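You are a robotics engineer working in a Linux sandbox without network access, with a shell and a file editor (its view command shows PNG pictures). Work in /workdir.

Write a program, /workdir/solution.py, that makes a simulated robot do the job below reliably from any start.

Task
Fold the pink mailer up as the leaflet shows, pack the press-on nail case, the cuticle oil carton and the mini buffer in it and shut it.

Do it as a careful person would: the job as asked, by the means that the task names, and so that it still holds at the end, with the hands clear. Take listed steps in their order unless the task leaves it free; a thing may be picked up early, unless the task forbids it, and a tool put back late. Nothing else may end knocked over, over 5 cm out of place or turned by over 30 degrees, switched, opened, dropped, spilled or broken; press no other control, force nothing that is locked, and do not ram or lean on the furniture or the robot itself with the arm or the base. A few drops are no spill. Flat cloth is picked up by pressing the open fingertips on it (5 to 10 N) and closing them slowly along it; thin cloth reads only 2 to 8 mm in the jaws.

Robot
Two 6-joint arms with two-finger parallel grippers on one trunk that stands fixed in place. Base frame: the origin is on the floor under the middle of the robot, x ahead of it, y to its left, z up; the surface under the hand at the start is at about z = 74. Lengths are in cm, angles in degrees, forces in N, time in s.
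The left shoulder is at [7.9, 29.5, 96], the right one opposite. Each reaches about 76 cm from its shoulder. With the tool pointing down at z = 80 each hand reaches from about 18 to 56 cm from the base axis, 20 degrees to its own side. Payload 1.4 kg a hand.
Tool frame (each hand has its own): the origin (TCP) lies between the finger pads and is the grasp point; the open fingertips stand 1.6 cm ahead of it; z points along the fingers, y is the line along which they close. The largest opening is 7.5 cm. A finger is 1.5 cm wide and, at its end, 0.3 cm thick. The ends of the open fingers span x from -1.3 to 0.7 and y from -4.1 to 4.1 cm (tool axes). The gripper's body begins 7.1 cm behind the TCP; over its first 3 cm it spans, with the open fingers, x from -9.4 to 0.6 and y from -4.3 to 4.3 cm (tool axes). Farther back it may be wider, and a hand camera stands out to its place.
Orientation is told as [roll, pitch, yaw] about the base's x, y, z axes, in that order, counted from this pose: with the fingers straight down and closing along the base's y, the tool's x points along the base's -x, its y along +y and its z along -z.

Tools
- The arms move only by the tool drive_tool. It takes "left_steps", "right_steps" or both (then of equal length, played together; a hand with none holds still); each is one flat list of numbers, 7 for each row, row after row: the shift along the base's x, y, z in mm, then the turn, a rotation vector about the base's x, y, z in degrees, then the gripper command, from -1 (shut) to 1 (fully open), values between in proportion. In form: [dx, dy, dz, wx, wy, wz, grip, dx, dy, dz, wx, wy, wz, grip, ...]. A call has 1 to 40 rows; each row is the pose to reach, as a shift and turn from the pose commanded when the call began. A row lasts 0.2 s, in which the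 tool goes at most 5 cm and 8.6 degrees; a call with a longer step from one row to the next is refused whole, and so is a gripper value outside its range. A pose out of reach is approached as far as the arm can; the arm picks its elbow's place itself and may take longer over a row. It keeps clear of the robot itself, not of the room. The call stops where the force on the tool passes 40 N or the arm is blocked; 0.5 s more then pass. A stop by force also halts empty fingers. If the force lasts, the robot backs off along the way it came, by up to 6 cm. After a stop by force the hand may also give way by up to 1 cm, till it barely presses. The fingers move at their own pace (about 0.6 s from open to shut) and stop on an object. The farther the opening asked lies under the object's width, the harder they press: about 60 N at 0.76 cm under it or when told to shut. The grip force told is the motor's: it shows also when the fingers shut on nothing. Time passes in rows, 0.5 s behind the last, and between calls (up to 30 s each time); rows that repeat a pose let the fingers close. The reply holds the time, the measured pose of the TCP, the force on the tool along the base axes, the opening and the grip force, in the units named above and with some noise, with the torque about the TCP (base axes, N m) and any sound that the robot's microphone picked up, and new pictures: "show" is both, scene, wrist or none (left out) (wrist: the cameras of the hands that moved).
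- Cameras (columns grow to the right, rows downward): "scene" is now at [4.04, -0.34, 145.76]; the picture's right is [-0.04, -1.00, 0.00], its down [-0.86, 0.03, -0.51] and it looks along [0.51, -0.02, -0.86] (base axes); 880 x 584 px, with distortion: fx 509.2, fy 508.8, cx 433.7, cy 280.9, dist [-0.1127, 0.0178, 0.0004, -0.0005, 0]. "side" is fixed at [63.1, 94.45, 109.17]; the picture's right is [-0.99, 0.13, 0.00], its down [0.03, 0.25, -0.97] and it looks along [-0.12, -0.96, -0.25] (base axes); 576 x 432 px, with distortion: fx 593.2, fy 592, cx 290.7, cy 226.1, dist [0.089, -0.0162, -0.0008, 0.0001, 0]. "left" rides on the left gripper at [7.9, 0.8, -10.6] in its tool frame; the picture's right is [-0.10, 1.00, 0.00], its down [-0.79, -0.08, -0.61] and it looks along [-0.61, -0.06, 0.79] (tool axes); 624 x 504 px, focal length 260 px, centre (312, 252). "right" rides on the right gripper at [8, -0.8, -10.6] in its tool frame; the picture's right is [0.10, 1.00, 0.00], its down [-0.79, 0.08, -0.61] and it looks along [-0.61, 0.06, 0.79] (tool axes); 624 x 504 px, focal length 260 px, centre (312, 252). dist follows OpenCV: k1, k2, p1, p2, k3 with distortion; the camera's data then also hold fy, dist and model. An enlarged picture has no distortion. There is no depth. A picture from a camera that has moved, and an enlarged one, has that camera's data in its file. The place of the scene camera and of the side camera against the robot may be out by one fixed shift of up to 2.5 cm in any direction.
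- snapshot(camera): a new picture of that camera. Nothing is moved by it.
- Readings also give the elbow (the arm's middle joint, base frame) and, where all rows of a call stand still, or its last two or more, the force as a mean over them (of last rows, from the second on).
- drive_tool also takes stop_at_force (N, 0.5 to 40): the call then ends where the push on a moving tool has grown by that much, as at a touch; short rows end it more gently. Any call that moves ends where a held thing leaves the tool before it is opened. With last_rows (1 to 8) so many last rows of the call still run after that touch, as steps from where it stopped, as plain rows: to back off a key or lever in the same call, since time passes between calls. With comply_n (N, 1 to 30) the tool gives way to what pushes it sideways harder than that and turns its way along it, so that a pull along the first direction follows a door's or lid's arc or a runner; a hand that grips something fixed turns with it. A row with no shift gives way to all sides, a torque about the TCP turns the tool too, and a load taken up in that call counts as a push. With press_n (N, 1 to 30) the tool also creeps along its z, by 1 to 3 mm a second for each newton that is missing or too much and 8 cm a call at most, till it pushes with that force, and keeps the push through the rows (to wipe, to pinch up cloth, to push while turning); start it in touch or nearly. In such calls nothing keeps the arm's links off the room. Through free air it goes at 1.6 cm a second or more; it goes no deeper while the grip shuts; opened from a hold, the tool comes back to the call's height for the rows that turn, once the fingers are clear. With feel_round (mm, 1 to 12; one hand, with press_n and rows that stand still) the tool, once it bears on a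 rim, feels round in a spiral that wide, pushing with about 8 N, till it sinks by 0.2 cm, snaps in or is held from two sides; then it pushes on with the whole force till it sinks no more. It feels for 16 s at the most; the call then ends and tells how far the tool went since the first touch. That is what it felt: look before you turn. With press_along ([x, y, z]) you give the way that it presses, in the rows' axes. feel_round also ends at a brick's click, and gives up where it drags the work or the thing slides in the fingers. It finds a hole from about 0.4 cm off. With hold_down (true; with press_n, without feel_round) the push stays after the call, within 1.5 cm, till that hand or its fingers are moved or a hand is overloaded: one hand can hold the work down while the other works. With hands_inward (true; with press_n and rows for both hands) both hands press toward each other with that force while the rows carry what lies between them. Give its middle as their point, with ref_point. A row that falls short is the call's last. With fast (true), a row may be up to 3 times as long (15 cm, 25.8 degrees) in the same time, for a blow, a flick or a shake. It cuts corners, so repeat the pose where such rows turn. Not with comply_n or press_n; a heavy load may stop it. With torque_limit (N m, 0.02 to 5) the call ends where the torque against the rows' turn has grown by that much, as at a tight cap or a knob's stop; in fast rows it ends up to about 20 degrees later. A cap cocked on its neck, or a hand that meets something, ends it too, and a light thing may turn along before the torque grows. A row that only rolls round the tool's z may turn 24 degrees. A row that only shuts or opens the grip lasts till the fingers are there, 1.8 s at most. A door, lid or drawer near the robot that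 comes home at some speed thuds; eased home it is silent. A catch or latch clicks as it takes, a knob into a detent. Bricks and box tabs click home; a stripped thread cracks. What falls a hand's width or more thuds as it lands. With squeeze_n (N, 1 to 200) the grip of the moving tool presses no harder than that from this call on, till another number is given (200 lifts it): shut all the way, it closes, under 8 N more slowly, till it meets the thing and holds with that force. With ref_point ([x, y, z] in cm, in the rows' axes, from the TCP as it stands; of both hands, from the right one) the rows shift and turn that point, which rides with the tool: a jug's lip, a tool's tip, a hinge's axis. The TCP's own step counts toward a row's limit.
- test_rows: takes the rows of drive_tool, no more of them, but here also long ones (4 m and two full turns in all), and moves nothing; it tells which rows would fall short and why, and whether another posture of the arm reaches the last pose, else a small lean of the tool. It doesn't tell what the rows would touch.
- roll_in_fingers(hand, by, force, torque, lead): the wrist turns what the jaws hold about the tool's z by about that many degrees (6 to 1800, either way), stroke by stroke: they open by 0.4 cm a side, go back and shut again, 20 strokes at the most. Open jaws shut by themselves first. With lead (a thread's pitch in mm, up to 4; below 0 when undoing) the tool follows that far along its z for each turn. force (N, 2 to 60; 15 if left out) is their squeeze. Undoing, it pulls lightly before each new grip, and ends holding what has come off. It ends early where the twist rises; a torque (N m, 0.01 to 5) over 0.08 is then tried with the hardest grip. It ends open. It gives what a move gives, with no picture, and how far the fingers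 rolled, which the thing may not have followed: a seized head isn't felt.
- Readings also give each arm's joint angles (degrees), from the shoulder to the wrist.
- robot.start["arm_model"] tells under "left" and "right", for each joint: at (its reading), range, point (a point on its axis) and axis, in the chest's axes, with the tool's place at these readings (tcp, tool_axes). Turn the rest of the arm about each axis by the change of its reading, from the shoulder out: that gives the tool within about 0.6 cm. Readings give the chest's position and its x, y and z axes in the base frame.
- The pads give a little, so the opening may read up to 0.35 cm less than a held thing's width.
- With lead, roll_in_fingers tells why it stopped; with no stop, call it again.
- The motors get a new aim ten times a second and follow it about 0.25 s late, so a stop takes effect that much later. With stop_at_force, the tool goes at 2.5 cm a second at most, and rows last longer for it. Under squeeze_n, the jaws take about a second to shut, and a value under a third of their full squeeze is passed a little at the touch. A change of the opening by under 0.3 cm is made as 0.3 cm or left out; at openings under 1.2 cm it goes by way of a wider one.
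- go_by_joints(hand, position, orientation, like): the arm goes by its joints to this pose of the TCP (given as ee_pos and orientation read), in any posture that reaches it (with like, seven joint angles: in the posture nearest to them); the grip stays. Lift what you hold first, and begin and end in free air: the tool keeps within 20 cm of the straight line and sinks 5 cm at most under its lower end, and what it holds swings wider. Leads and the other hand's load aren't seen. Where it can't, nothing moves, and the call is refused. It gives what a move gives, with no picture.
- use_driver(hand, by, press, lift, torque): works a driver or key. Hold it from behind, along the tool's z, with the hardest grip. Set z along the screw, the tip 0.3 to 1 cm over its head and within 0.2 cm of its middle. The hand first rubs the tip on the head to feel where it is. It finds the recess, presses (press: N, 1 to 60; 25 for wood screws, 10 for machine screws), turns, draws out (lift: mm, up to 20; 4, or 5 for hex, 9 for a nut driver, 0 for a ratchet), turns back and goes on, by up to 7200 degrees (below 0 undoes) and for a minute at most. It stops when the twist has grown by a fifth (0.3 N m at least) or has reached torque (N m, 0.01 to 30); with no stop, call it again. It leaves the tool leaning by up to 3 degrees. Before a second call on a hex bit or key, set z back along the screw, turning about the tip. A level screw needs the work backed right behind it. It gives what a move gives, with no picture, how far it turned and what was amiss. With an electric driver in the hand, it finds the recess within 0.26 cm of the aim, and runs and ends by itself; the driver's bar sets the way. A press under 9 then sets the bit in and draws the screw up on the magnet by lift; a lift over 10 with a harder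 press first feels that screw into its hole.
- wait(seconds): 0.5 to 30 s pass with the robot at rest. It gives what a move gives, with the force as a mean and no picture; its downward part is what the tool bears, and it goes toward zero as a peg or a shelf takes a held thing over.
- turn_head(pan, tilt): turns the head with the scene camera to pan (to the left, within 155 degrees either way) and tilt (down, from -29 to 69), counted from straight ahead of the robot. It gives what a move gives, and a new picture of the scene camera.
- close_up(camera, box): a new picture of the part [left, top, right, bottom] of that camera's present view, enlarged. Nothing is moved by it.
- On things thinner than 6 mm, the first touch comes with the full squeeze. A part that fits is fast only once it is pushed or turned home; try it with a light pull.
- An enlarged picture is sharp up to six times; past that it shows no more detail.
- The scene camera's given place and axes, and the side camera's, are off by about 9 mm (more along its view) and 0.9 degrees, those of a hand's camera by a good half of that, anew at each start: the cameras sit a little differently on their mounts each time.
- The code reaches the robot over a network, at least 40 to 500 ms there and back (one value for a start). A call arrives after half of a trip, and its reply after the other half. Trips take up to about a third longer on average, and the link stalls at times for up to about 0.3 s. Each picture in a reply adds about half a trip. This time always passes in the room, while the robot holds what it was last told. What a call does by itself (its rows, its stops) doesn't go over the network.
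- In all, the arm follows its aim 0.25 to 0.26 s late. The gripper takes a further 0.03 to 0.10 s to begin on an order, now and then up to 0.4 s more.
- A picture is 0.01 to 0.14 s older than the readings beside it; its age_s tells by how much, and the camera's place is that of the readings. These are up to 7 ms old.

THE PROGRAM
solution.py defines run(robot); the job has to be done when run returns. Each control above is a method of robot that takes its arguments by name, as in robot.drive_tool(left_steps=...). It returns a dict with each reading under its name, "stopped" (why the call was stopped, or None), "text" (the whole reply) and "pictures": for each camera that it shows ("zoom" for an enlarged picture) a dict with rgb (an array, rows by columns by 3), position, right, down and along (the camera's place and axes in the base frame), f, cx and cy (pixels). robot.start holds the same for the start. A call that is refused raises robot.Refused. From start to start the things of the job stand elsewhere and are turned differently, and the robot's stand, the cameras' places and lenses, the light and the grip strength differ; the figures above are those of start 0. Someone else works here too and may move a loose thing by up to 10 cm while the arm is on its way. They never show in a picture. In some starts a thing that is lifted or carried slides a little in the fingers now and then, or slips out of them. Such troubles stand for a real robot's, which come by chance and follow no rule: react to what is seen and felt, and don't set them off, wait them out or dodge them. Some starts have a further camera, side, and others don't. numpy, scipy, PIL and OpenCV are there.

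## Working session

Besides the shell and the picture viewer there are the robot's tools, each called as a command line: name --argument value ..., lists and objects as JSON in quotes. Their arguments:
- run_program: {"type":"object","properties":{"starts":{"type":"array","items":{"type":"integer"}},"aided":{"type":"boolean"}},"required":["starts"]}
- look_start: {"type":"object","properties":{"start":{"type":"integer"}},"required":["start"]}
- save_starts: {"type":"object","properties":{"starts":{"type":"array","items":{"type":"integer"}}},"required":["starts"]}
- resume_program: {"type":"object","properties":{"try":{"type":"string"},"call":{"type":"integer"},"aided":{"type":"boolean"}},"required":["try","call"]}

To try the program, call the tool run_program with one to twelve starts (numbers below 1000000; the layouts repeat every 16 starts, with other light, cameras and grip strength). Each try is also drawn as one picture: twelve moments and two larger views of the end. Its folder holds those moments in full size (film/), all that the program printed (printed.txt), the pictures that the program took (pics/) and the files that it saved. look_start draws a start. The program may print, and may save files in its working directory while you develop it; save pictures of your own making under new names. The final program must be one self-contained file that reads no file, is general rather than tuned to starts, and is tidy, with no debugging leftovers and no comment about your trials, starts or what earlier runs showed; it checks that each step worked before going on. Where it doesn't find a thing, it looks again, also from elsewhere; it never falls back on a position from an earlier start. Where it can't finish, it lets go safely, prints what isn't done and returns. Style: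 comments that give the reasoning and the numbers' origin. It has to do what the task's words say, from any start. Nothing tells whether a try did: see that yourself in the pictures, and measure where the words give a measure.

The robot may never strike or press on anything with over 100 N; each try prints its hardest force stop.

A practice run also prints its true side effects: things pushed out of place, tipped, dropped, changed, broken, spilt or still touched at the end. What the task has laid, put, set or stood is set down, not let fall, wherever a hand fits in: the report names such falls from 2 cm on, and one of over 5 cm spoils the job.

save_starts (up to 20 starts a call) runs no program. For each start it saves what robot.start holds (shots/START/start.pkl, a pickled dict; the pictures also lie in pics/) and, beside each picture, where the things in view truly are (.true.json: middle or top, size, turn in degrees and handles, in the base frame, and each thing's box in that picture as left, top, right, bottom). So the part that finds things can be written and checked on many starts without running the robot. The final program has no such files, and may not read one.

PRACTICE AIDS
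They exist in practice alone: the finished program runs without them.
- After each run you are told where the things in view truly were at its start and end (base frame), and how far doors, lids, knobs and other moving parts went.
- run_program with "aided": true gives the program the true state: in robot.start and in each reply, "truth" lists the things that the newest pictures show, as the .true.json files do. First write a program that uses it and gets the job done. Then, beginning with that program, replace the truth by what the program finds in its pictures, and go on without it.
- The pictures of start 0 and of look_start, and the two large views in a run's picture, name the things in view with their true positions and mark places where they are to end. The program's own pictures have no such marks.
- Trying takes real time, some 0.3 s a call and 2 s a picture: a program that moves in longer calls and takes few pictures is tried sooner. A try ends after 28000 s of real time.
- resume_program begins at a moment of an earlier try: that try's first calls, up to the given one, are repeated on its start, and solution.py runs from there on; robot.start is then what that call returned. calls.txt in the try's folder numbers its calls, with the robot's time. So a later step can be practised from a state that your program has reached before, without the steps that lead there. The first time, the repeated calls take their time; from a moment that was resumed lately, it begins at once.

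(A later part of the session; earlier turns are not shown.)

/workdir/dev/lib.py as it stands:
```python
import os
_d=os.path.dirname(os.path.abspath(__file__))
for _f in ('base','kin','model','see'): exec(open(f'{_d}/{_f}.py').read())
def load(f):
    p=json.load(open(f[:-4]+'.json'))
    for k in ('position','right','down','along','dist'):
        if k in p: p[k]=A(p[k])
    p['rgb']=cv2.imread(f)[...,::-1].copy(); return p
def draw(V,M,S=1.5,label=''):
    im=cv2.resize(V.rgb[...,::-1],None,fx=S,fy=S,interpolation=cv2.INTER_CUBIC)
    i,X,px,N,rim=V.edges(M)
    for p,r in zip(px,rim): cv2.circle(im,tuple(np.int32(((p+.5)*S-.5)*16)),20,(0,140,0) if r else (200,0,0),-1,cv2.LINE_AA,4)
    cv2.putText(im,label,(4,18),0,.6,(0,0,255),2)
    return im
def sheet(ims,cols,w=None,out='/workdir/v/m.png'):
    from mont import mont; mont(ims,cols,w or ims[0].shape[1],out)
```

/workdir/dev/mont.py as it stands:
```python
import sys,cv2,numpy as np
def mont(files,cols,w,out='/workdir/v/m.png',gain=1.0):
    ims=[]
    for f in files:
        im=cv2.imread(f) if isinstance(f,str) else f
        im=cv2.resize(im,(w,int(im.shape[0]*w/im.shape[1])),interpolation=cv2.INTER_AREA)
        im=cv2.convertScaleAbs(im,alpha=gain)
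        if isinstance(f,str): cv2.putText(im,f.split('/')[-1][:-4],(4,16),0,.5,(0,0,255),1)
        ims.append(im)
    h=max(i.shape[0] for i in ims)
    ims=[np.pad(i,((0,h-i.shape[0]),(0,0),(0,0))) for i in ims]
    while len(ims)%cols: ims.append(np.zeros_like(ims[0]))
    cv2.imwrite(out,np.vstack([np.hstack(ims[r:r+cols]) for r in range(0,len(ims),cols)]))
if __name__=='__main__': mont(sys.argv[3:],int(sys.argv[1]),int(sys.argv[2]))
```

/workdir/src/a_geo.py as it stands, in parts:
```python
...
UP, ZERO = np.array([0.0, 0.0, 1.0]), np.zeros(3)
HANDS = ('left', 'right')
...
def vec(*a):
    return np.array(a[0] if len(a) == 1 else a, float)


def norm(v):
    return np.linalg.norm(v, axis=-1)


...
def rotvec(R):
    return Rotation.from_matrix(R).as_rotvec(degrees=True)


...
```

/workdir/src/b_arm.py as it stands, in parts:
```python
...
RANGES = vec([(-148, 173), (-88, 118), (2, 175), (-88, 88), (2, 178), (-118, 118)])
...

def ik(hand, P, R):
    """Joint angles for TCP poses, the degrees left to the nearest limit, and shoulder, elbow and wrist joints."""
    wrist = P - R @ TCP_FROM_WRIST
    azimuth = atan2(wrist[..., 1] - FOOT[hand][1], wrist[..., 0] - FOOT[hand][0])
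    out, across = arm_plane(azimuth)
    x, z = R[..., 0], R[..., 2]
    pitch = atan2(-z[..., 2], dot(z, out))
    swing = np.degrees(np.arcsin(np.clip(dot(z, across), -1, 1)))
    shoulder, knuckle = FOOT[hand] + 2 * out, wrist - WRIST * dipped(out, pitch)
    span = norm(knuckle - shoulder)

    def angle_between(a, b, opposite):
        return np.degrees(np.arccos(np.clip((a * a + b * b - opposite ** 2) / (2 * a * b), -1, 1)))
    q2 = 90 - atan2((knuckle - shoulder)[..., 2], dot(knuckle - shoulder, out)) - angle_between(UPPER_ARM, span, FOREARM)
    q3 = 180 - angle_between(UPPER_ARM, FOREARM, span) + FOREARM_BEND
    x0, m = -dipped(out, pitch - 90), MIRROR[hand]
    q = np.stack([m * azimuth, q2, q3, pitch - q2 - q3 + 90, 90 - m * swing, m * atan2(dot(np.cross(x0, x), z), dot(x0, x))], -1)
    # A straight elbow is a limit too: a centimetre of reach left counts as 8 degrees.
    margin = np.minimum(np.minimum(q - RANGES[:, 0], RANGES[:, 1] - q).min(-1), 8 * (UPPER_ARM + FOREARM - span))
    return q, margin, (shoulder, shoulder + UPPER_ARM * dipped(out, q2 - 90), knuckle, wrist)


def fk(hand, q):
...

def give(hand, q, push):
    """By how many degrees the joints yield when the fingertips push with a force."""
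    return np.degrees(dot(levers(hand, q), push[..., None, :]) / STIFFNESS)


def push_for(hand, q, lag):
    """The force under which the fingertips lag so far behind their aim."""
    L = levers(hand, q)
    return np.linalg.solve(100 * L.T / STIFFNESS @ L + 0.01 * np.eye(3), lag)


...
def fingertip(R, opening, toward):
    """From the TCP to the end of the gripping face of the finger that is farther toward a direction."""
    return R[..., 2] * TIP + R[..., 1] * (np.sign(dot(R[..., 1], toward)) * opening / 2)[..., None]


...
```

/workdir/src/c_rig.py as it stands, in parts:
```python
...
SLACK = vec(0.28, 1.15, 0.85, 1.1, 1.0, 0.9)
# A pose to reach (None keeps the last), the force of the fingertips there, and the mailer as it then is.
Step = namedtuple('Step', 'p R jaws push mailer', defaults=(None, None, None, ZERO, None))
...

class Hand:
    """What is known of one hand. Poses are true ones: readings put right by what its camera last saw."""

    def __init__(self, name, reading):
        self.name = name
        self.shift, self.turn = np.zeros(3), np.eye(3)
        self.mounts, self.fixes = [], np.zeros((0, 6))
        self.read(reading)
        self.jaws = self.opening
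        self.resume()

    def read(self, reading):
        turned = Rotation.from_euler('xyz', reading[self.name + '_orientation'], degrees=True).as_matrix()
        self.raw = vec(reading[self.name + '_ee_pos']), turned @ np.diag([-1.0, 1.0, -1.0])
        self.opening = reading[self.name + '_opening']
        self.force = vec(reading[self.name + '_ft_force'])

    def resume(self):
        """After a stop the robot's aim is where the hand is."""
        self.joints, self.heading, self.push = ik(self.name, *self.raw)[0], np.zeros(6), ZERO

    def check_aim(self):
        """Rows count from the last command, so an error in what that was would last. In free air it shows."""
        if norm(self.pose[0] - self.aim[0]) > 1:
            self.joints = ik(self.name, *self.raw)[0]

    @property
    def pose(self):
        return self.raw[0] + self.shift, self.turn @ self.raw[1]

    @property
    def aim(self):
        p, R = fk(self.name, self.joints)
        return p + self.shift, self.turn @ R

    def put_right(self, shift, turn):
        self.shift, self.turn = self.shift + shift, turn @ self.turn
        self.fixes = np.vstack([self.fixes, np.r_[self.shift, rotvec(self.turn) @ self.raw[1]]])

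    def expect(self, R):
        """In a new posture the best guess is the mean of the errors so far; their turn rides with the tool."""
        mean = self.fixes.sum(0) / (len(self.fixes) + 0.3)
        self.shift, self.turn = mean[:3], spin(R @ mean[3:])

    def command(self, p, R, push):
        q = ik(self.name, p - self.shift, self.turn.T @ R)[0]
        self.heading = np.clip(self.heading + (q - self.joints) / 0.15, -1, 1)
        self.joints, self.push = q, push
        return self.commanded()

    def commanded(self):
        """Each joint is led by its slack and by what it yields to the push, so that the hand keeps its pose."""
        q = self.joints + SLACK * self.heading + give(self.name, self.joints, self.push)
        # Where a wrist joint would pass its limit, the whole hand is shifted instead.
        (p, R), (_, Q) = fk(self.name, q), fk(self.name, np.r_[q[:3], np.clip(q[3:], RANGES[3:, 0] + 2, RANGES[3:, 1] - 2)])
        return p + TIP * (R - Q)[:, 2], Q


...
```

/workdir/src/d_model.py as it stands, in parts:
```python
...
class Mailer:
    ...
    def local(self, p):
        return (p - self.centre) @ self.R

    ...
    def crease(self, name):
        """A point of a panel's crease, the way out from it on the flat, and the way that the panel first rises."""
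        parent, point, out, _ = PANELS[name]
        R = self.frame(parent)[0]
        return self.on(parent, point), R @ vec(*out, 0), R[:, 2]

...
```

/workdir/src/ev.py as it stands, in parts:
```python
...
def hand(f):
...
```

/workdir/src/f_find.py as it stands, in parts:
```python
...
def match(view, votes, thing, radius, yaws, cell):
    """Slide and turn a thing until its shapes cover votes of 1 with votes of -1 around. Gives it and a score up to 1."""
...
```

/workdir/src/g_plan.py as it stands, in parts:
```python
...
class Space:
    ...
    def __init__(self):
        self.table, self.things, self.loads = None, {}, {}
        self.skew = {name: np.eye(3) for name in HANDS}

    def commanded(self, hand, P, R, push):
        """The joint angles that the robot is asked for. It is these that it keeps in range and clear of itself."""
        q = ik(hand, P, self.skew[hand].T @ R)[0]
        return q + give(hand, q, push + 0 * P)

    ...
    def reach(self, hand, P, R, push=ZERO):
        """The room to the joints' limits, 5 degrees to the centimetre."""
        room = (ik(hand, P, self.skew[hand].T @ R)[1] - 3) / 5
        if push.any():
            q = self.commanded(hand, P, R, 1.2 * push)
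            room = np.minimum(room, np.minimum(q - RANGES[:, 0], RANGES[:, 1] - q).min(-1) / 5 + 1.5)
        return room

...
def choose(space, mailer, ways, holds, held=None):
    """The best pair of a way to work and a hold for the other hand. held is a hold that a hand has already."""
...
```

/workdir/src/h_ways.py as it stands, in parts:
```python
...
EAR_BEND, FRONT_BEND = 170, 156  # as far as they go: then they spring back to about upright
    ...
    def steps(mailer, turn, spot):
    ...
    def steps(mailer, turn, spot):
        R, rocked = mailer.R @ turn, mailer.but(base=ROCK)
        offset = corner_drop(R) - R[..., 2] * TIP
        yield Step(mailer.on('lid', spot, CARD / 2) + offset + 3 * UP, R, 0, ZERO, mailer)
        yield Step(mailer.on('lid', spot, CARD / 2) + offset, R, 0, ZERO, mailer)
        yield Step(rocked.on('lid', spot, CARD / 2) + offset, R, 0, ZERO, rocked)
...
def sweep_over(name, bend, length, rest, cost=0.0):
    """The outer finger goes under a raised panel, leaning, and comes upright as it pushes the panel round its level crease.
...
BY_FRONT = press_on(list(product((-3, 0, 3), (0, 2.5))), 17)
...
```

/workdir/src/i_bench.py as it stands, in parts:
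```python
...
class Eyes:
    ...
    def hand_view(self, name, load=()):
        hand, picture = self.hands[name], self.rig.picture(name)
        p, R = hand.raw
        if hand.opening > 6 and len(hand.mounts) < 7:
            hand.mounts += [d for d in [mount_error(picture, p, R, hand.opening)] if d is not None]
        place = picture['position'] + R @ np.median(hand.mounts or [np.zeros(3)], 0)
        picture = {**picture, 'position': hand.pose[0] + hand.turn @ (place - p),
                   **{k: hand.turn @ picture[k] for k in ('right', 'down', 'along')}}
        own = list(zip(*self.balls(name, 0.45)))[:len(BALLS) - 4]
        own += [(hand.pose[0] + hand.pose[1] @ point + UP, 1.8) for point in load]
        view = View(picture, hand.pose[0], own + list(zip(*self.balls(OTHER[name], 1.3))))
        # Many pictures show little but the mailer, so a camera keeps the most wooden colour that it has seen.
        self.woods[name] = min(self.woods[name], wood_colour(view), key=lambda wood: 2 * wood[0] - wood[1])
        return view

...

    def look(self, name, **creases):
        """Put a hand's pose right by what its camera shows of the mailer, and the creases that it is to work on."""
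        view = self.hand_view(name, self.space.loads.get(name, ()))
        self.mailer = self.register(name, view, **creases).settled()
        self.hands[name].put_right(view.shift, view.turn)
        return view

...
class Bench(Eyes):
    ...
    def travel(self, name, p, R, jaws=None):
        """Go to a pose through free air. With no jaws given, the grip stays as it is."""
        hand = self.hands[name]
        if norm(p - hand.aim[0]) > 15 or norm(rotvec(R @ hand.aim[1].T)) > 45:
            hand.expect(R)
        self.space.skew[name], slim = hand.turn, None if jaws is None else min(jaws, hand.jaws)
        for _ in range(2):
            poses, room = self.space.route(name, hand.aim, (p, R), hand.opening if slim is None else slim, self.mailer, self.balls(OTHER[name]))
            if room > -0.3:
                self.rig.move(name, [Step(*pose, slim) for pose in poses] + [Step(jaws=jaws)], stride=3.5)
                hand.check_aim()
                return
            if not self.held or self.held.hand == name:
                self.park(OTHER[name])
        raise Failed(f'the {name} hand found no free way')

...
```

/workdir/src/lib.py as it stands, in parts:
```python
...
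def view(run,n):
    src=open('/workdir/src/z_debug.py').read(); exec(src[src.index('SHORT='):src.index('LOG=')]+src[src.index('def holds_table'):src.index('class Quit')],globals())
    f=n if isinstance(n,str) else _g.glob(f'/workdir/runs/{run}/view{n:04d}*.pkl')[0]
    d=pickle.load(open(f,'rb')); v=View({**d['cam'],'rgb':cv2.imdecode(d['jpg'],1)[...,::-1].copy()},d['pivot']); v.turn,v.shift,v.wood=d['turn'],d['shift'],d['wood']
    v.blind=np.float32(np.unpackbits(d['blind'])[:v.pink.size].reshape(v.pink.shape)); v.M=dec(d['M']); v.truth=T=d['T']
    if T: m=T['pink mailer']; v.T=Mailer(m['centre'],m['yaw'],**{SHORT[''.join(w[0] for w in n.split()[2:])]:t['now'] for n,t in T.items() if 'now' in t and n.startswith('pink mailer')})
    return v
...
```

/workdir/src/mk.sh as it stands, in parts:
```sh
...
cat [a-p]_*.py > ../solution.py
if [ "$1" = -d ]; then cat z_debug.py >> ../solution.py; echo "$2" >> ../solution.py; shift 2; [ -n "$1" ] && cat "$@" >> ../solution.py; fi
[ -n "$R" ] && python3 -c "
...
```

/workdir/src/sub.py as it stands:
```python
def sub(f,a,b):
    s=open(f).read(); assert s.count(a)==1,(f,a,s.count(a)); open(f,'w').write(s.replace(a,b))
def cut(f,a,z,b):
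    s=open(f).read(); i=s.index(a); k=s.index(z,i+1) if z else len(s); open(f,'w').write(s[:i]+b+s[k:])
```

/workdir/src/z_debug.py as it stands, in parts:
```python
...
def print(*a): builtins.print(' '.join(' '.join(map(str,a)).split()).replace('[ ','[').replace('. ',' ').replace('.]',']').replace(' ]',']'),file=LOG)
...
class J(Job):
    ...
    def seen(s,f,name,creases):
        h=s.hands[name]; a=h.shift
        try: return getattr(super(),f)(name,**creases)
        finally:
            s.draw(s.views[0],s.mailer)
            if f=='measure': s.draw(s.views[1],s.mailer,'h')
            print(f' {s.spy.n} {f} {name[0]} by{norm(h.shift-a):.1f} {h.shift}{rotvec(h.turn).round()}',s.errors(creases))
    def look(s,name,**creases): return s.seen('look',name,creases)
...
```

```bash
cd /workdir/src; cat > t.py <<'E'
from lib import *
import re,glob
D={}
MT={'l':vec([(-.10,1,0),(-.79,-.08,-.61),(-.61,-.06,.79)]),'r':vec([(.10,1,0),(-.79,.08,-.61),(-.61,.06,.79)])}
for d in sorted(glob.glob('/workdir/runs/119_start*')+glob.glob('/workdir/runs/111_start*')):
    for l in open(d+'/log.txt'):
        m=re.match(r'(\d+) (look|measure) (.) by([\d.]+) \[(.*?)\]\[(.*?)\].* d\[(.*?)\](-?\d+)',l)
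        if not m or m[4]=='0.0': continue
        sh,tu,dd=(vec([float(x) for x in m[k].split()]) for k in (5,6,7))
        if norm(dd)>2.5 or abs(int(m[8]))>2: continue
        f=glob.glob(f'{d}/view{int(m[1]):04d}{m[3]}.pkl')
        if not f: continue
        v=pickle.load(open(f[0],'rb')); C=vec([v['cam'][k] for k in ('right','down','along')]); R=Rotation.from_matrix(C.T@MT[m[3]]).as_matrix()
        D.setdefault((d[-11:],{'l':'left','r':'right'}[m[3]]),[]).append((v['pivot'],R,np.r_[sh-np.r_[dd,0],tu-vec(0,0,int(m[8]))]))
pickle.dump(D,open('/tmp/fix.pkl','wb')); print(len(D),sum(map(len,D.values())))
E
python3 t.py; cat > t2.py <<'E'
from lib import *
from scipy.optimize import minimize
D=pickle.load(open('/tmp/fix.pkl','rb'))
def jac(h,p,R):
    q=ik(h,p,R)[0]; P,Q=fk(h,q+0.1*np.eye(7,6)); return np.c_[P[:6]-P[6],rotvec(Q[:6]@Q[6].T)].T/0.1
F={}
for k,v in D.items():
    rows=[]
    for p,R,y in v:
        J=jac(k[1],p,R); g=np.degrees(J[2])/30   # lever of gravity at tcp
        rows.append((np.c_[J,np.r_[np.zeros((3,3)),R],np.r_[np.eye(3),np.zeros((3,3))],np.r_[R,np.zeros((3,3))],J*g],y,R))
    F[k]=rows
def errs(S,N,mean=0):
    E=[]
    for k,rows in F.items():
        H,b=np.diag(1/S**2),mean/S**2; last=None
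        for n,(A,y,R) in enumerate(rows):
            if n and norm(rotvec(R@last.T))>45: E.append(y-A@np.linalg.solve(H,b))
            H=H+A.T@(A/N[:,None]**2); b=b+A.T@(y/N**2); last=R
    return vec(E)
def rep(t,E): print(t,len(E),np.sqrt((E**2).mean(0)),np.percentile(norm(E[:,3:]),[90,98,100]),np.percentile(norm(E[:,:3]),[90,98,100]))
for ride in (1,0):
  E=[]
  for k,rows in F.items():
    for n in range(1,len(rows)):
        if norm(rotvec(rows[n][2]@rows[n-1][2].T))>45:
            m=sum(np.r_[y[:3],y[3:]@R if ride else y[3:]] for A,y,R in rows[:n])/(n+.3); E.append(rows[n][1]-np.r_[m[:3],rows[n][2]@m[3:] if ride else m[3:]])
  rep(f'ride{ride}',vec(E))
rep('none',vec([r[1] for v in F.values() for r in v]))
def un(x): x=np.exp(x); return np.r_[x[:6],[x[6]]*3,[x[7]]*3,[x[8]]*3,x[9:15]],np.r_[[x[15]]*3,[x[16]]*3]
def nll(x):
    S,N=un(x); t=0
    for rows in F.values():
        A=np.vstack([r[0]/N[:,None] for r in rows])*S; y=np.concatenate([r[1]/N for r in rows]); H=np.eye(len(S))+A.T@A; b=A.T@y
        t+=y@y-b@np.linalg.solve(H,b)+np.linalg.slogdet(H)[1]+2*len(rows)*np.log(N).sum()
    return t
x=minimize(nll,np.zeros(17)-.5,method='L-BFGS-B').x; print(np.exp(x)); rep('fit',errs(*un(x)))
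S,N=un(x); S[12:]=1e-3; rep('simple',errs(S,N))
for k,rows in F.items():
    A=np.vstack([r[0]/N[:,None] for r in rows])*S; y=np.concatenate([r[1]/N for r in rows])
    if '119' in k[0] and k[0][-1] in '14': print(k,(S*np.linalg.solve(np.eye(len(S))+A.T@A,A.T@y))[:12].round(1))
E
python3 t2.py
```

```text
40 818
ride1 283 [0.37 0.43 0.32 1.65 1.94 1.02] [ 4.32  6.13 13.  ] [1.02 1.26 1.77]
ride0 283 [0.37 0.43 0.32 1.46 1.35 0.8 ] [3.03 4.91 8.05] [1.02 1.26 1.77]
none 818 [0.4  0.56 0.5  1.95 2.52 2.57] [6.16 7.35 8.6 ] [1.22 2.13 3.23]
[0.46 0.55 0.45 2.68 1.31 2.45 0.48 0.6  0.12 0.61 0.   0.79 0.66 0.74 0.18 0.26 0.74]
fit 283 [0.31 0.32 0.27 0.81 0.94 0.7 ] [1.99 3.21 4.01] [0.75 1.17 1.46]
simple 283 [0.31 0.33 0.29 0.82 0.92 0.7 ] [2.09 3.01 3.68] [0.82 1.18 1.54]
('/119_start1', 'right') [ 0.2 -0.4  0.1 -2.3 -0.9  1.5  0.4 -0.8 -0.  -0.7 -0.4  0. ]
('/119_start1', 'left') [-0.7 -0.1  0.   0.1 -0.8 -1.  -0.6  0.   0.1 -0.6  0.1 -0.2]
('/119_start4', 'right') [-0.8 -0.2  0.2  0.1 -0.4 -2.9  0.   0.4 -0.1 -0.2  0.4  0.1]
('/119_start4', 'left') [-0.4  0.6  0.2  6.2  1.1 -0.4 -0.   0.2  0.1  2.1 -0.4 -0.1]
```

```bash
cd /workdir/src; cat > t.py <<'E'
from sub import *
f='b_arm.py'
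sub(f,'''def give(hand''','''def slopes(hand, q):
    """The TCP's shift and turn for a degree of each joint."""
    P, R = fk(hand, q + 0.1 * np.eye(7, 6))
    return np.c_[P[:6] - P[6], rotvec(R[:6] @ R[6].T)].T / 0.1


def give(hand''')
f='c_rig.py'
sub(f,"# A pose to reach (None","# How far the joints' readings (degrees) and the head's camera (cm) are usually off, and the noise of a pose that a hand's camera gives.\nUSUAL_ERROR, SIGHTING_NOISE = vec(0.5, 0.6, 0.5, 2.7, 1.3, 2.5, 1.2, 1.2, 0.8), vec(0.3, 0.3, 0.3, 0.8, 0.8, 0.8)\n# A pose to reach (None")
cut(f,"class Hand:","    def commanded(self):",'''class Hand:
    """What is known of one hand. Poses are true ones: readings put right by the joints' bias and by what its camera last saw."""

    def __init__(self, name, reading):
        self.name = name
        self.bias, self.shift, self.turn = np.zeros(6), np.zeros(3), np.eye(3)
        self.mounts, self.fixes, self.causes = [], np.zeros((0, 6)), np.zeros((0, 9))
        self.read(reading)
        self.jaws = self.opening
        self.resume()

    def read(self, reading):
        turned = Rotation.from_euler('xyz', reading[self.name + '_orientation'], degrees=True).as_matrix()
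        self.raw = vec(reading[self.name + '_ee_pos']), turned @ np.diag([-1.0, 1.0, -1.0])
        self.readings = ik(self.name, *self.raw)[0]
        self.opening = reading[self.name + '_opening']
        self.force = vec(reading[self.name + '_ft_force'])

    def resume(self):
        """After a stop the robot's aim is where the hand is."""
        self.joints, self.heading, self.push = self.readings, np.zeros(6), ZERO

    def check_aim(self):
        """Rows count from the last command, so an error in what that was would last. In free air it shows."""
        if norm(self.pose[0] - self.aim[0]) > 1:
            self.joints = self.readings

    def pose_at(self, joints):
        p, R = fk(self.name, joints + self.bias)
        return p + self.shift, self.turn @ R

    @property
    def pose(self):
        return self.pose_at(self.readings)

    @property
    def aim(self):
        return self.pose_at(self.joints)

    def errors(self):
        """The joints' bias and the head's offset that best explain all that the camera has shown so far."""
        A, y = self.causes, (self.fixes / SIGHTING_NOISE).ravel()
        return np.split(np.linalg.solve(A.T @ A + np.diag(USUAL_ERROR ** -2), A.T @ y), [6])

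    def put_right(self, shift, turn):
        p, R = self.pose[0] + shift, turn @ self.pose[1]
        self.fixes = np.vstack([self.fixes, np.r_[p - self.raw[0], rotvec(R @ self.raw[1].T)]])
        self.causes = np.vstack([self.causes, np.c_[slopes(self.name, self.readings), np.eye(6, 3)] / SIGHTING_NOISE[:, None]])
        self.bias = self.errors()[0]
        expected, Q = fk(self.name, self.readings + self.bias)
        self.shift, self.turn = p - expected, R @ Q.T

    def forget_posture(self):
        """What the bias does not explain holds only near the posture in which it was seen."""
        self.shift, self.turn = self.errors()[1], np.eye(3)

    def command(self, p, R, push):
        q = ik(self.name, p - self.shift, self.turn.T @ R)[0] - self.bias
        self.heading = np.clip(self.heading + (q - self.joints) / 0.15, -1, 1)
        self.joints, self.push = q, push
        return self.commanded()

''')
f='g_plan.py'
sub(f,"self.skew = {name: np.eye(3) for name in HANDS}","self.bias = {name: np.zeros(6) for name in HANDS}")
sub(f,"q = ik(hand, P, self.skew[hand].T @ R)[0]\n","q = ik(hand, P, R)[0] - self.bias[hand]\n")
sub(f,"room = (ik(hand, P, self.skew[hand].T @ R)[1] - 3) / 5","room = (ik(hand, P, R, self.bias[hand])[1] - 3) / 5")
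f='b_arm.py'
sub(f,"def ik(hand, P, R):\n    \"\"\"Joint angles for TCP poses, the degrees left to the nearest limit, and","def ik(hand, P, R, bias=0.0):\n    \"\"\"Joint angles for TCP poses, the degrees that their biased readings have left to the nearest limit, and")
sub(f,"np.minimum(q - RANGES[:, 0], RANGES[:, 1] - q).min(-1), 8 *","np.minimum(q - bias - RANGES[:, 0], RANGES[:, 1] + bias - q).min(-1), 8 *")
f='i_bench.py'
sub(f,"hand.expect(R)","hand.forget_posture()")
sub(f,"self.space.skew[name], slim = hand.turn, None if jaws is None else min(jaws, hand.jaws)","slim = None if jaws is None else min(jaws, hand.jaws)")
sub(f,"""        place = picture['position'] + R @ np.median(hand.mounts or [np.zeros(3)], 0)
        picture = {**picture, 'position': hand.pose[0] + hand.turn @ (place - p),
                   **{k: hand.turn @ picture[k] for k in ('right', 'down', 'along')}}
""","""        place, turn = picture['position'] + R @ np.median(hand.mounts or [np.zeros(3)], 0), hand.pose[1] @ R.T
        picture = {**picture, 'position': hand.pose[0] + turn @ (place - p), **{k: turn @ picture[k] for k in ('right', 'down', 'along')}}
""")
s=open(f).read()
s=s.replace("        self.hands[name].put_right(view.shift, view.turn)\n","        self.put_right(name, view)\n")
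s=s.replace("    def look(self, name",'''    def put_right(self, name, view):
        self.hands[name].put_right(view.shift, view.turn)
        self.space.bias[name] = self.hands[name].bias

    def look(self, name''')
open(f,'w').write(s)
f='z_debug.py'
sub(f,"h=s.hands[name]; a=h.shift\n        try:","h=s.hands[name]; a=h.pose[0]\n        try:")
sub(f,"{f} {name[0]} by{norm(h.shift-a):.1f} {h.shift}{rotvec(h.turn).round()}","{f} {name[0]} by{norm(h.pose[0]-a):.1f} {h.pose[0]-h.raw[0]}{rotvec(h.pose[1]@h.raw[1].T).round()}")
E
python3 t.py; grep -n "skew\|\.expect" *.py; ./lg 119_start12 222 270; ./tr 119_start12 250 256; ./lg 119_start7 168; ./tr 119_start7 169 176
```

```text
h_ways.py:205:def carry(name, out, slants, spots, goals, askew=0):
h_ways.py:208:        before, mailer = mailer, mailer.but(**{name: mailer.angle[name] + askew})
h_ways.py:210:        yield Step(p - 5.5 * R[..., 2], R, 4.5 + abs(askew) / 10, ZERO, before)
h_ways.py:211:        yield Step(p, R, 4.5 + abs(askew) / 10, ZERO, before)
t.py:76:sub(f,"self.skew = {name: np.eye(3) for name in HANDS}","self.bias = {name: np.zeros(6) for name in HANDS}")
t.py:77:sub(f,"q = ik(hand, P, self.skew[hand].T @ R)[0]\n","q = ik(hand, P, R)[0] - self.bias[hand]\n")
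t.py:78:sub(f,"room = (ik(hand, P, self.skew[hand].T @ R)[1] - 3) / 5","room = (ik(hand, P, R, self.bias[hand])[1] - 3) / 5")
t.py:83:sub(f,"hand.expect(R)","hand.forget_posture()")
t.py:84:sub(f,"self.space.skew[name], slim = hand.turn, None if jaws is None else min(jaws, hand.jaws)","slim = None if jaws is None else min(jaws, hand.jaws)")
222 measure l 0.6 front~76/73 fearR~0/-3 fearL~-14/-3 {front=73 fearR=-3 fearL=-3}
== 222 turn the ears in 1141s
227 look l 0.8 front~71/73 fearL~-13/-3 
230 grip front 0.2
236 stock {front=77 back=54 x=40.2 y=-12.2 yaw=-92}
238 look r 0.5 front~78/77 {lid=-58}
242 grip front 0.2
248 stock {x=41.7 y=-11.3 yaw=-81}
248 PLAN swing_in 0.9 r| l
250 look l 1.6 front~72/71 {front=71}
254 grip front 0.0
256 look r 2.8 front~76/60 fearR~0/-3 d[1.2 -0.6]-3 {front=60 x=40.5 yaw=-77}
257-265 follow fearR 170/-1 [0.7 6.3 -2] {front=63 fearR=-1 y=-6.2 yaw=-61}
269 measure r 0.0 front~76/65 fearR~97/-1 d[0.9 -5.7]-21 {front=65}
Trying to turn the ears in: the right hand does not see the mailer where it was.
251 l tip[-4.1 -6.1 2.9] lag[0.1 -0.3 -0.1] [-0 0 -1] push[0 0 0] F[-5 -2 3] o3.0
252 l tip[-3.8 -6.2 3] lag[-0.1 -0.3 -0.3] [-0 1 -0] push[0 0 0] F[-6 -1 3] o3.0
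253 l tip[-3.8 -6.4 3] lag[-0.3 -0.3 -0.4] [-0 1 -0] push[0 0 0] F[2 1 3] o3.0
254 l tip[-4.3 -6.6 2.6] lag[0.1 -0.1 -0] [0 0 -0] push[0 0 0] F[-0 0 2] o0.0
254 l tip[-4.3 -6.6 2.6] lag[0.1 -0.1 -0] [0 0 -0] push[0 0 0] F[-0 0 2] o0.0
255 r tip[15.1 -9.9 8.1] lag[-0.2 0.3 0.2] [0 -0 0] push[0 0 0] F[1 -1 2] o0.0

168 stock back~64/62 lid~-65/-64 {back=62 lid=-64 bearR=-1 wingR=89 bearL=-1}
== 168 raise the front wall 592s
168 PLAN sweep_over 1.2 l| r
170 look r 0.2 back~65/62 lid~-65/-64 
>> 174 stopped in row 3 (left hand): the force on the tool passed its limit at 40 N (the readings are from after the stop); the commanded pose is now 
Trying to raise the front wall: the left hand stopped: stopped in row 3 (left hand): the force on the tool passed its limit at 40 N (the readings are 
191 stock front~0/0 fearR~0/0 fearL~0/0 
== 191 raise the front wall 649s
191 PLAN sweep_over 1.1 l| r
193 look r 0.3 back~66/62 lid~-67/-64 
211-217 follow front 45/15 [1.6 -10.1 -7.7] {front=15 back=57 lid=-57 TILT 6}
222 measure l 0.7 front~0/0 back~64/57 lid~-65/-57 fearR~0/0 fearL~0/0 {front=0}
== 222 raise the front wall 717s
227 look r 1.1 lid~-64/-57 wingR~92/89 
231 grip wingR 0.22
238 stock {y=-18.6}
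238 PLAN sweep_over 1.2 l| r
240 look r 0.2 back~58/56 lid~-59/-58 
257-267 follow front 110/70 [1.9 -18.5 -0.3] {front=70 lid=-54 x=35.6 y=-19.4 yaw=-164 TILT 6}
272 measure l 1.3 front~37/37 fearR~0/0 fearL~0/0 {front=37}
289 stock 
Not done: raise the front wall, turn the ears in, roll the side walls in, pack the press-on nail case, pack the cuticle oil carton, pack the mini buff
169 r tip[0.1 12.9 8.6] lag[-0.1 0 0.3] [0 0 -0] push[0 0 0] F[-1 1 2] o0.0
172 l tip[3.7 -10.1 6.7] lag[-0.2 0.1 0.3] [0 0 -0] push[0 0 0] F[-0 -0 3] o7.51
174 l tip[3.7 -10.4 3.7] lag[0 -0 0] [0 0 -0] push[0 0 0] F[0 0 -1] o7.51
175 l tip[3.7 -10.5 3.7] lag[0 0 0] [-0 0 -0] push[0 0 0] F[-1 2 -0] o7.51
176 l tip[3.7 -10.5 3.7] lag[-0 0 0] [-0 0 -0] push[0 0 0] F[-0 -0 -2] o7.51
```

```bash
cd /workdir/runs; grep -E "^(173|196|243) look" 119_start7/log.txt; cd ../src; W=120 ./tr 119_start7 197 217 | sed -E 's/ o7.5.*//'; cd ../runs; python3 /workdir/dev/mont.py 3 560 119_start12/fit0250.jpg 119_start7/fit0173.jpg 119_start7/fit0196.jpg
```

```text
173 look l by1.0 [-0.1 0.2 1.3][-2 0 4] d[0.4 0.1]0
196 look l by0.5 [-0.2 -0.1 0.9][-2 0 4] d[0.4 0.1]0
243 look l by0.4 [-0.2 -0.2 0.8][-2 1 3] d[0.4 0.1]0
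197 l tip[3.8 -10.6 3.2] lag[-0.2 0.6 0.6] [2 1 0] push[0 0 0] F[3 -3 3]
198 l tip[3.4 -9.7 3.4] lag[0.1 -0.4 -0.3] [-0 0 0] push[0 0 0] F[3 -4 4]
199 r tip[0 13.3 9.3] lag[-0 -0.4 -0.5] [-1 -1 0] push[0 0 0] F[8 -1 -0] o0.0
200 r tip[-0.1 14.5 4.2] lag[0.1 -0.2 -0.6] [-1 -1 1] push[0 0 0] F[-0 -1 3] o0.0
201 r tip[-0.1 14.4 3.9] lag[0.2 -0.4 -0.8] [-1 -1 1] push[0 0 0] F[0 -0 3] o0.0
202 r tip[-0.1 14.3 3.7] lag[0.3 -0.5 -0.9] [-1 -1 1] push[0 0 0] F[1 1 3] o0.0
203 l tip[3.3 -8 3.3] lag[0.2 -0.1 -0.1] [0 0 -1] push[0 0 0] F[0 -4 4]
204 l tip[3.4 -8 3.3] lag[0.3 -0.1 -0.3] [-0 -0 -1] push[0 0 0] F[-1 1 3]
205 r tip[-0 13.5 9.1] lag[0 -0.5 -0.4] [-1 -0 1] push[0 0 0] F[0 1 -4] o0.0
206 r tip[-2.9 2.9 5] lag[-0.1 -0.3 -0.6] [-1 -0 1] push[0 0 0] F[9 1 1] o0.0
207 r tip[-2.7 2.9 1.9] lag[-0.3 -0.3 -0.6] [-1 0 1] push[0 0 0] F[-0 0 1] o0.0
208 r tip[-3.2 2.8 0.8] lag[0.1 -0.3 -0.5] [-1 -1 1] push[0 0 -6] F[-0 -0 8] o0.0
209 r tip[-3.2 2.8 0.6] lag[0.1 -0.3 -0.3] [-1 -1 1] push[0 0 -17] F[-2 0 18] o0.0
209 r tip[-3.2 2.8 0.6] lag[0.1 -0.3 -0.3] [-1 -1 1] push[0 0 -17] F[-2 0 18] o0.0
210 r tip[-3.1 2.7 0.6] lag[0.1 -0.2 -0.3] [-1 -1 1] push[0 -2 -17] F[-2 2 19] o0.0
211 l tip[3.3 -8 3.2] lag[0.2 0 -0] [-0 0 -1] push[0 0 0] F[2 -5 0] o7.49
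212 l tip[3.6 -8.2 2.8] lag[-0.1 0.5 1] [2 1 -1] push[-0 6 -0] F[-1 -7 -7] o6.34
213 l tip[3.7 -8 3.3] lag[-0.2 0.3 0.6] [1 1 -1] push[2 4 3] F[-2 -7 -9] o6.34
214 l tip[3.8 -8 3.5] lag[-0.3 0.5 0.6] [2 1 -0] push[2 4 3] F[-1 -7 -9] o5.69
215 l tip[3.8 -8 3.3] lag[-0.3 0.7 1.1] [2 1 -0] push[-1 8 -0] F[1 -9 -8] o5.24
216 l tip[3.8 -8 3.4] lag[-0.3 0.7 1] [2 1 -0] push[-1 8 1] F[2 -10 -8] o5.26
```

View /workdir/v/m.png

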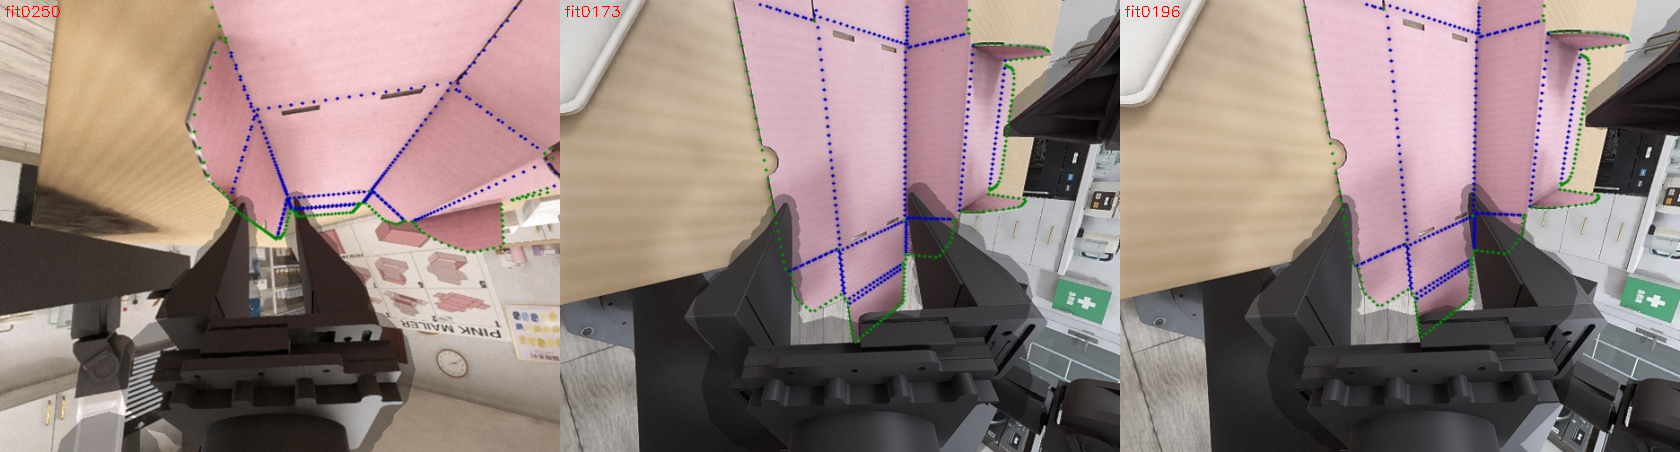

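```bash
cd /workdir/src; cat >> lib.py <<'E'
_state=state
def state(run,n):
    j=_state(run,n); j.space.__dict__.setdefault('bias',{h:np.zeros(6) for h in HANDS}); return j
E
cat > t.py <<'E'
from lib import *
j=state('119_start7',191); M=j.mailer
pl=choose(j.space,M,[sweep_over('front',FRONT_BEND,19,0)],[BY_FRONT]); st=pl.steps(M); out=M.crease('front')[1]
for s in st[2:7]:
    q=ik(pl.hand,s.p,s.R)[0]; print(s.mailer.angle['front'],M.local(s.p+fingertip(s.R,s.jaws,out)),s.R[:,2]@M.R,s.push@M.R,q.round(), push_for(pl.hand,q,UP)@M.R,push_for(pl.hand,q,M.v)@M.R)
E
python3 t.py; grep -h -B3 "follow front" ../runs/119_start*/log.txt | grep -E "PLAN|follow front" | sed -E 's/PLAN sweep_over//; s/ x\[[^]]*\]//g; s/(\| . \[[^]]*\]).*/\1/; s/ (fear|lid|wing|back).?=[-0-9]*//g' | cut -c1-100 | paste -s -d' \n' | head -30;  W=120 ./tr 119_start7 257 267 | sed -E 's/ o7.5.*//'
```

```text
17.0 [  3.53 -10.81   0.66] [-0.26  0.65 -0.72] [0. 0. 0.] [  61.   34.  136.  -34.   92. -104.] [ 4.17 -6.64  7.66] [-3.82  7.46 -6.64]
25.0 [  3.48 -10.38   1.24] [-0.26  0.65 -0.72] [ 0.    6.55 -0.14] [  61.   34.  136.  -33.   92. -104.] [ 4.13 -6.6   7.55] [-3.82  7.48 -6.6 ]
45.0 [ 3.48 -9.33  2.94] [-0.26  0.57 -0.78] [-0.    5.34 -1.25] [  62.   31.  129.  -19.   94. -104.] [ 3.66 -5.63  7.03] [-3.12  6.11 -5.63]
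65.0 [ 3.48 -7.91  4.03] [-0.26  0.39 -0.88] [-0.    3.7  -0.48] [  64.   33.  115.    5.   98. -105.] [ 2.52 -3.49  5.47] [-1.72  3.65 -3.49]
85.0 [ 4.   -6.42  4.42] [-0.26  0.25 -0.93] [-0.    4.96  0.43] [  66.   39.  100.   23.  101. -103.] [ 1.73 -2.24  4.26] [-1.01  2.56 -2.24]
191  1.2 l [-4 -12.2] z[0.3 0.2 -0.9] | r [3 2.5] 209-221 follow front 156/144 [0.2 -11.8 12.6] {front=144 yaw=-142}
231  1.2 l [4 -12.2] z[-0.3 0.2 -0.9] | r [-3 2.5] 251-265 follow front 156/154 [6.3 -18.5 21.9] {front=154}
165  0.4 l [4 -12.2] z[-0.3 0.2 -0.9] | r [-3 2.5] 182-192 follow front 156/0 [0.9 -9.3 1.8] {lid=-63}
211  0.3 l [4 -12.2] z[-0.3 0.2 -0.9] | r [-3 2.5] 228-233 follow front 17/-0 [4.6 -16 0.6] {lid=-62}
189  0.6 l [-4 -12.2] z[0.3 0.2 -0.9] | r [3 2.5] 206-217 follow front 156/142 [-1.4 -17.1 11.8] {front=142 yaw=-144}
274  1.3 l [4 -12.2] z[-0.3 0.2 -0.9] | r [-3 2.5] 292-297 follow front 45/20 [0 -9.2 -8.2] {front=20}
359  1.3 l [-4 -12.2] z[0.3 0.2 -0.9] | r [3 2.5] 370-382 follow front 156/154 [-4 -14.8 20.6] {front=154}
228  0.9 l [-4 -12.2] z[0 0.3 -1] | r [3 2.5] 247-259 follow front 156/61 [1.9 -6.4 2.2] {front=61}
289  1.5 l [-4 -12.2] z[0 0.3 -1] | r [3 2.5] 300-310 follow front 156/160 [-4.2 -6.1 15.3] {front=160}
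191  0.9 l [4 -12.2] z[-0.3 0.2 -0.9] | r [-3 2.5] 210-217 follow front 110/59 [1.3 -7.4 2] {front=59}
237  0.7 l [4 -12.2] z[-0.3 0.2 -0.9] | r [-3 2.5] 249-260 follow front 156/151 [6 -23.3 29.9] {front=151}
151  1.7 l [-4 -12.2] z[0.3 0.2 -0.9] | r [3 2.5] 168-183 follow front 156/151 [-2.5 -17.9 16.4] {front=151}
191  1.1 l [4 -12.2] z[-0.3 0.2 -0.9] | r [-3 2.5] 211-217 follow front 45/15 [1.6 -10.1 -7.7] {front=15 TILT 6}
238  1.2 l [4 -12.2] z[-0.3 0.2 -0.9] | r [-3 2.5] 257-267 follow front 110/70 [1.9 -18.5 -0.3] {front=70 x=35.6 y=-19.4 yaw=-164 TILT 6}
182  0.6 l [4 -12.2] z[-0.3 0.2 -0.9] | r [-3 2.5] 201-206 follow front 25/14 [-0.1 -8.2 -7.8] {front=14 TILT 4}
227  0.7 l [4 -12.2] z[-0.3 0.2 -0.9] | r [-3 2.5] 245-252 follow front 110/122 [1.7 -12 1.4] {front=122 y=-17.4}
257  0.8 l [4 -12.2] z[-0.3 0.2 -0.9] | r [-3 2.5] 263-275 follow front 156/150 [4.7 -14.5 19.9] {front=150}
191  1.7 l [-4 -12.2] z[0.3 0.2 -0.9] | r [3 2.5] 208-221 follow front 156/154 [-1.6 -14.5 17.2] {front=154 yaw=-132}
257 l tip[3.3 -8.1 3.1] lag[0.2 0.1 0] [0 0 -1] push[0 0 0] F[2 -4 -3] o7.49
258 l tip[3.7 -8.3 2.7] lag[-0.2 0.6 1.1] [2 1 -1] push[0 6 -0] F[-0 -7 -6] o6.34
259 l tip[3.7 -8.2 2.9] lag[-0.2 0.6 1] [2 1 -1] push[1 5 2] F[-0 -7 -8] o6.34
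260 l tip[3.7 -8.2 3.3] lag[-0.2 0.6 0.6] [2 1 -1] push[1 4 4] F[0 -9 -7] o6.08
261 l tip[3.4 -6.7 4.8] lag[0.1 -0.6 -0.5] [-1 -0 -0] push[1 5 3] F[-0 -7 -8] o5.63
262 l tip[3.2 -5.5 4.8] lag[0.3 -0.9 -0.1] [-2 -0 -0] push[-4 11 -5] F[3 -14 1] o3.67
263 l tip[3.9 -4.5 3.6] lag[0.1 0.2 1.3] [0 1 -1] push[-3 11 -6] F[2 -17 1] o3.46
264 l tip[3.9 -4.4 3.5] lag[0.1 1.3 1.2] [2 1 -1] push[-1 8 -3] F[2 -19 0] o3.46
265 l tip[3.9 -4.3 3.6] lag[0.1 1.3 1.1] [3 1 -1] push[-1 11 -3] F[2 -21 1] o3.47
266 l tip[4.6 -3.5 3.6] lag[-0.6 0.5 1.1] [2 1 -0] push[-2 13 -5] F[2 -19 -0] o3.46
```

```bash
cd /workdir/src; t(){ W=130 ./tr 119_start$1 $2 $3 | sed -E 's/\] \[[^]]*\] push/] p/; s/ o[0-9.]+//; s/tip//' ; }; t 10 171 185 | grep " l "; t 3 247 255; t 5 210 216; ./lg 119_start13 302 344; t 13 333 343 | tail -6; grep -E "^(170|216) look" ../runs/119_start10/log.txt; grep feel ../runs/119_start*/log.txt | awk '{printf "%s ",$3}'
```

```text
171 l [3.8 -10.7 2.9] lag[-0.2 0.6 1] p[0 0 0] F[-1 1 2]
172 l [3.8 -10.5 2.8] lag[-0.2 0.4 0.3] p[0 0 0] F[0 -3 7]
175 l [3.5 -10.3 2.6] lag[-0 2.2 0.5] p[0 0 0] F[7 -16 17]
182 l [3.5 -10.3 2.6] lag[-0 2.2 0.5] p[0 0 0] F[7 -16 18]
183 l [3.5 -7 4.2] lag[-0.1 -0.6 -0.4] p[0 6 -0] F[-1 -0 -5]
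184 l [3.7 -5.3 5.6] lag[-0.2 -1.4 -1] p[1 1 2] F[-1 -3 -3]
185 l [4.7 -5.3 7] lag[-0.7 1.1 -2.2] p[8 -10 15] F[0 -7 1]
247 l [-4.1 -8.3 2.6] lag[0.1 0.3 0.5] p[0 0 0] F[2 -3 2]
248 l [-3.9 -8.5 2.4] lag[-0.1 0.8 1.3] p[-0 6 -0] F[-1 -6 -8]
249 l [-3.9 -8.4 2.8] lag[-0.1 0.7 0.9] p[0 5 3] F[-1 -5 -8]
250 l [-3.9 -8.3 3.2] lag[-0.1 0.7 0.6] p[0 5 5] F[1 -7 -8]
251 l [-3.9 -8.1 3.6] lag[-0.1 0.6 0.4] p[0 6 5] F[1 -9 -7]
252 l [-4 -6 5.1] lag[0 -1.1 -0.6] p[1 11 -1] F[-0 -8 -5]
253 l [-4.8 2.2 8.1] lag[0.8 -7.1 -3.1] p[2 19 -11] F[2 -8 2]
254 l [-4.3 0.6 2.2] lag[0.2 -2.2 2.3] p[1 10 -14] F[2 -10 1]
255 l [-3.7 -2.1 2] lag[-0.3 2.1 0.7] p[-0 -4 1] F[4 -10 1]

210 l [3.6 -8.5 2.8] lag[-0.1 0.4 0.3] p[0 0 0] F[-2 -0 3]
211 l [3.7 -8.6 2.6] lag[-0.2 0.9 1.1] p[0 6 -0] F[-1 -7 -9]
212 l [3.8 -8.4 2.8] lag[-0.3 0.7 0.9] p[1 5 3] F[-1 -5 -9]
213 l [3.9 -8.2 3.2] lag[-0.4 0.5 0.6] p[2 4 6] F[0 -6 -9]
214 l [3.9 -8 3.7] lag[-0.4 0.5 0.3] p[2 5 5] F[1 -9 -8]
215 l [3.7 -5.9 5.4] lag[-0.2 -1.3 -1] p[0 7 3] F[2 -6 -7]
216 l [3.2 2.3 8.3] lag[0.6 -7.1 -3.2] p[-9 21 -16] F[1 -7 2]

302 measure l 0.6 front~8/7 back~62/56 lid~-62/-54 fearR~0/0 fearL~-7/0 {front=7}
== 302 raise the front wall 1259s
308 look r 0.7 back~62/56 lid~-61/-54 wingR~95/94 fearL~-7/0 
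312 grip wingR 0.22
318 stock front~0/7 {x=39.6 y=-15.0 yaw=-131}
318 PLAN sweep_over 1.9 l| r
320 look r 0.8 front~0/7 back~58/55 lid~-56/-54 
322 look l 0.8 front~0/7 
>> 343 stopped in row 3 (right hand): the force on the tool passed its limit at 40 N (the readings are from after the stop); the commanded pose is now
Trying to raise the front wall: the left hand stopped: stopped in row 3 (right hand): the force on the tool passed its limit at 40 N (the readings are
339 l [-4.1 -8.7 2.4] lag[0.6 0.9 1.3] p[1 7 1] F[-0 -6 -7]
340 l [-4 -8.5 2.8] lag[0.5 0.8 0.9] p[1 7 2] F[-1 -8 -6]
341 l [-3.9 -7.6 3.9] lag[0.4 -0.1 -0.2] p[2 8 3] F[-1 -7 -6]
342 l [-3.8 -6 5] lag[0.3 -1.1 -0.5] p[6 18 -7] F[-2 -12 -3]
343 l [-3.9 -5.1 3.8] lag[-0 -0 0] p[0 0 0] F[-1 1 -1]

170 look l by0.6 [0 0.7 -0.9][1 1 2] d[0 -0.2]-1
216 look l by0.4 [-0 0.6 -0.7][1 1 2] fearR~-12/0 d[0.1 -0.2]-1
-0.12 -0.31 -0.27 -0.01 0.01 -0.03 -0.32 -0.24 
```

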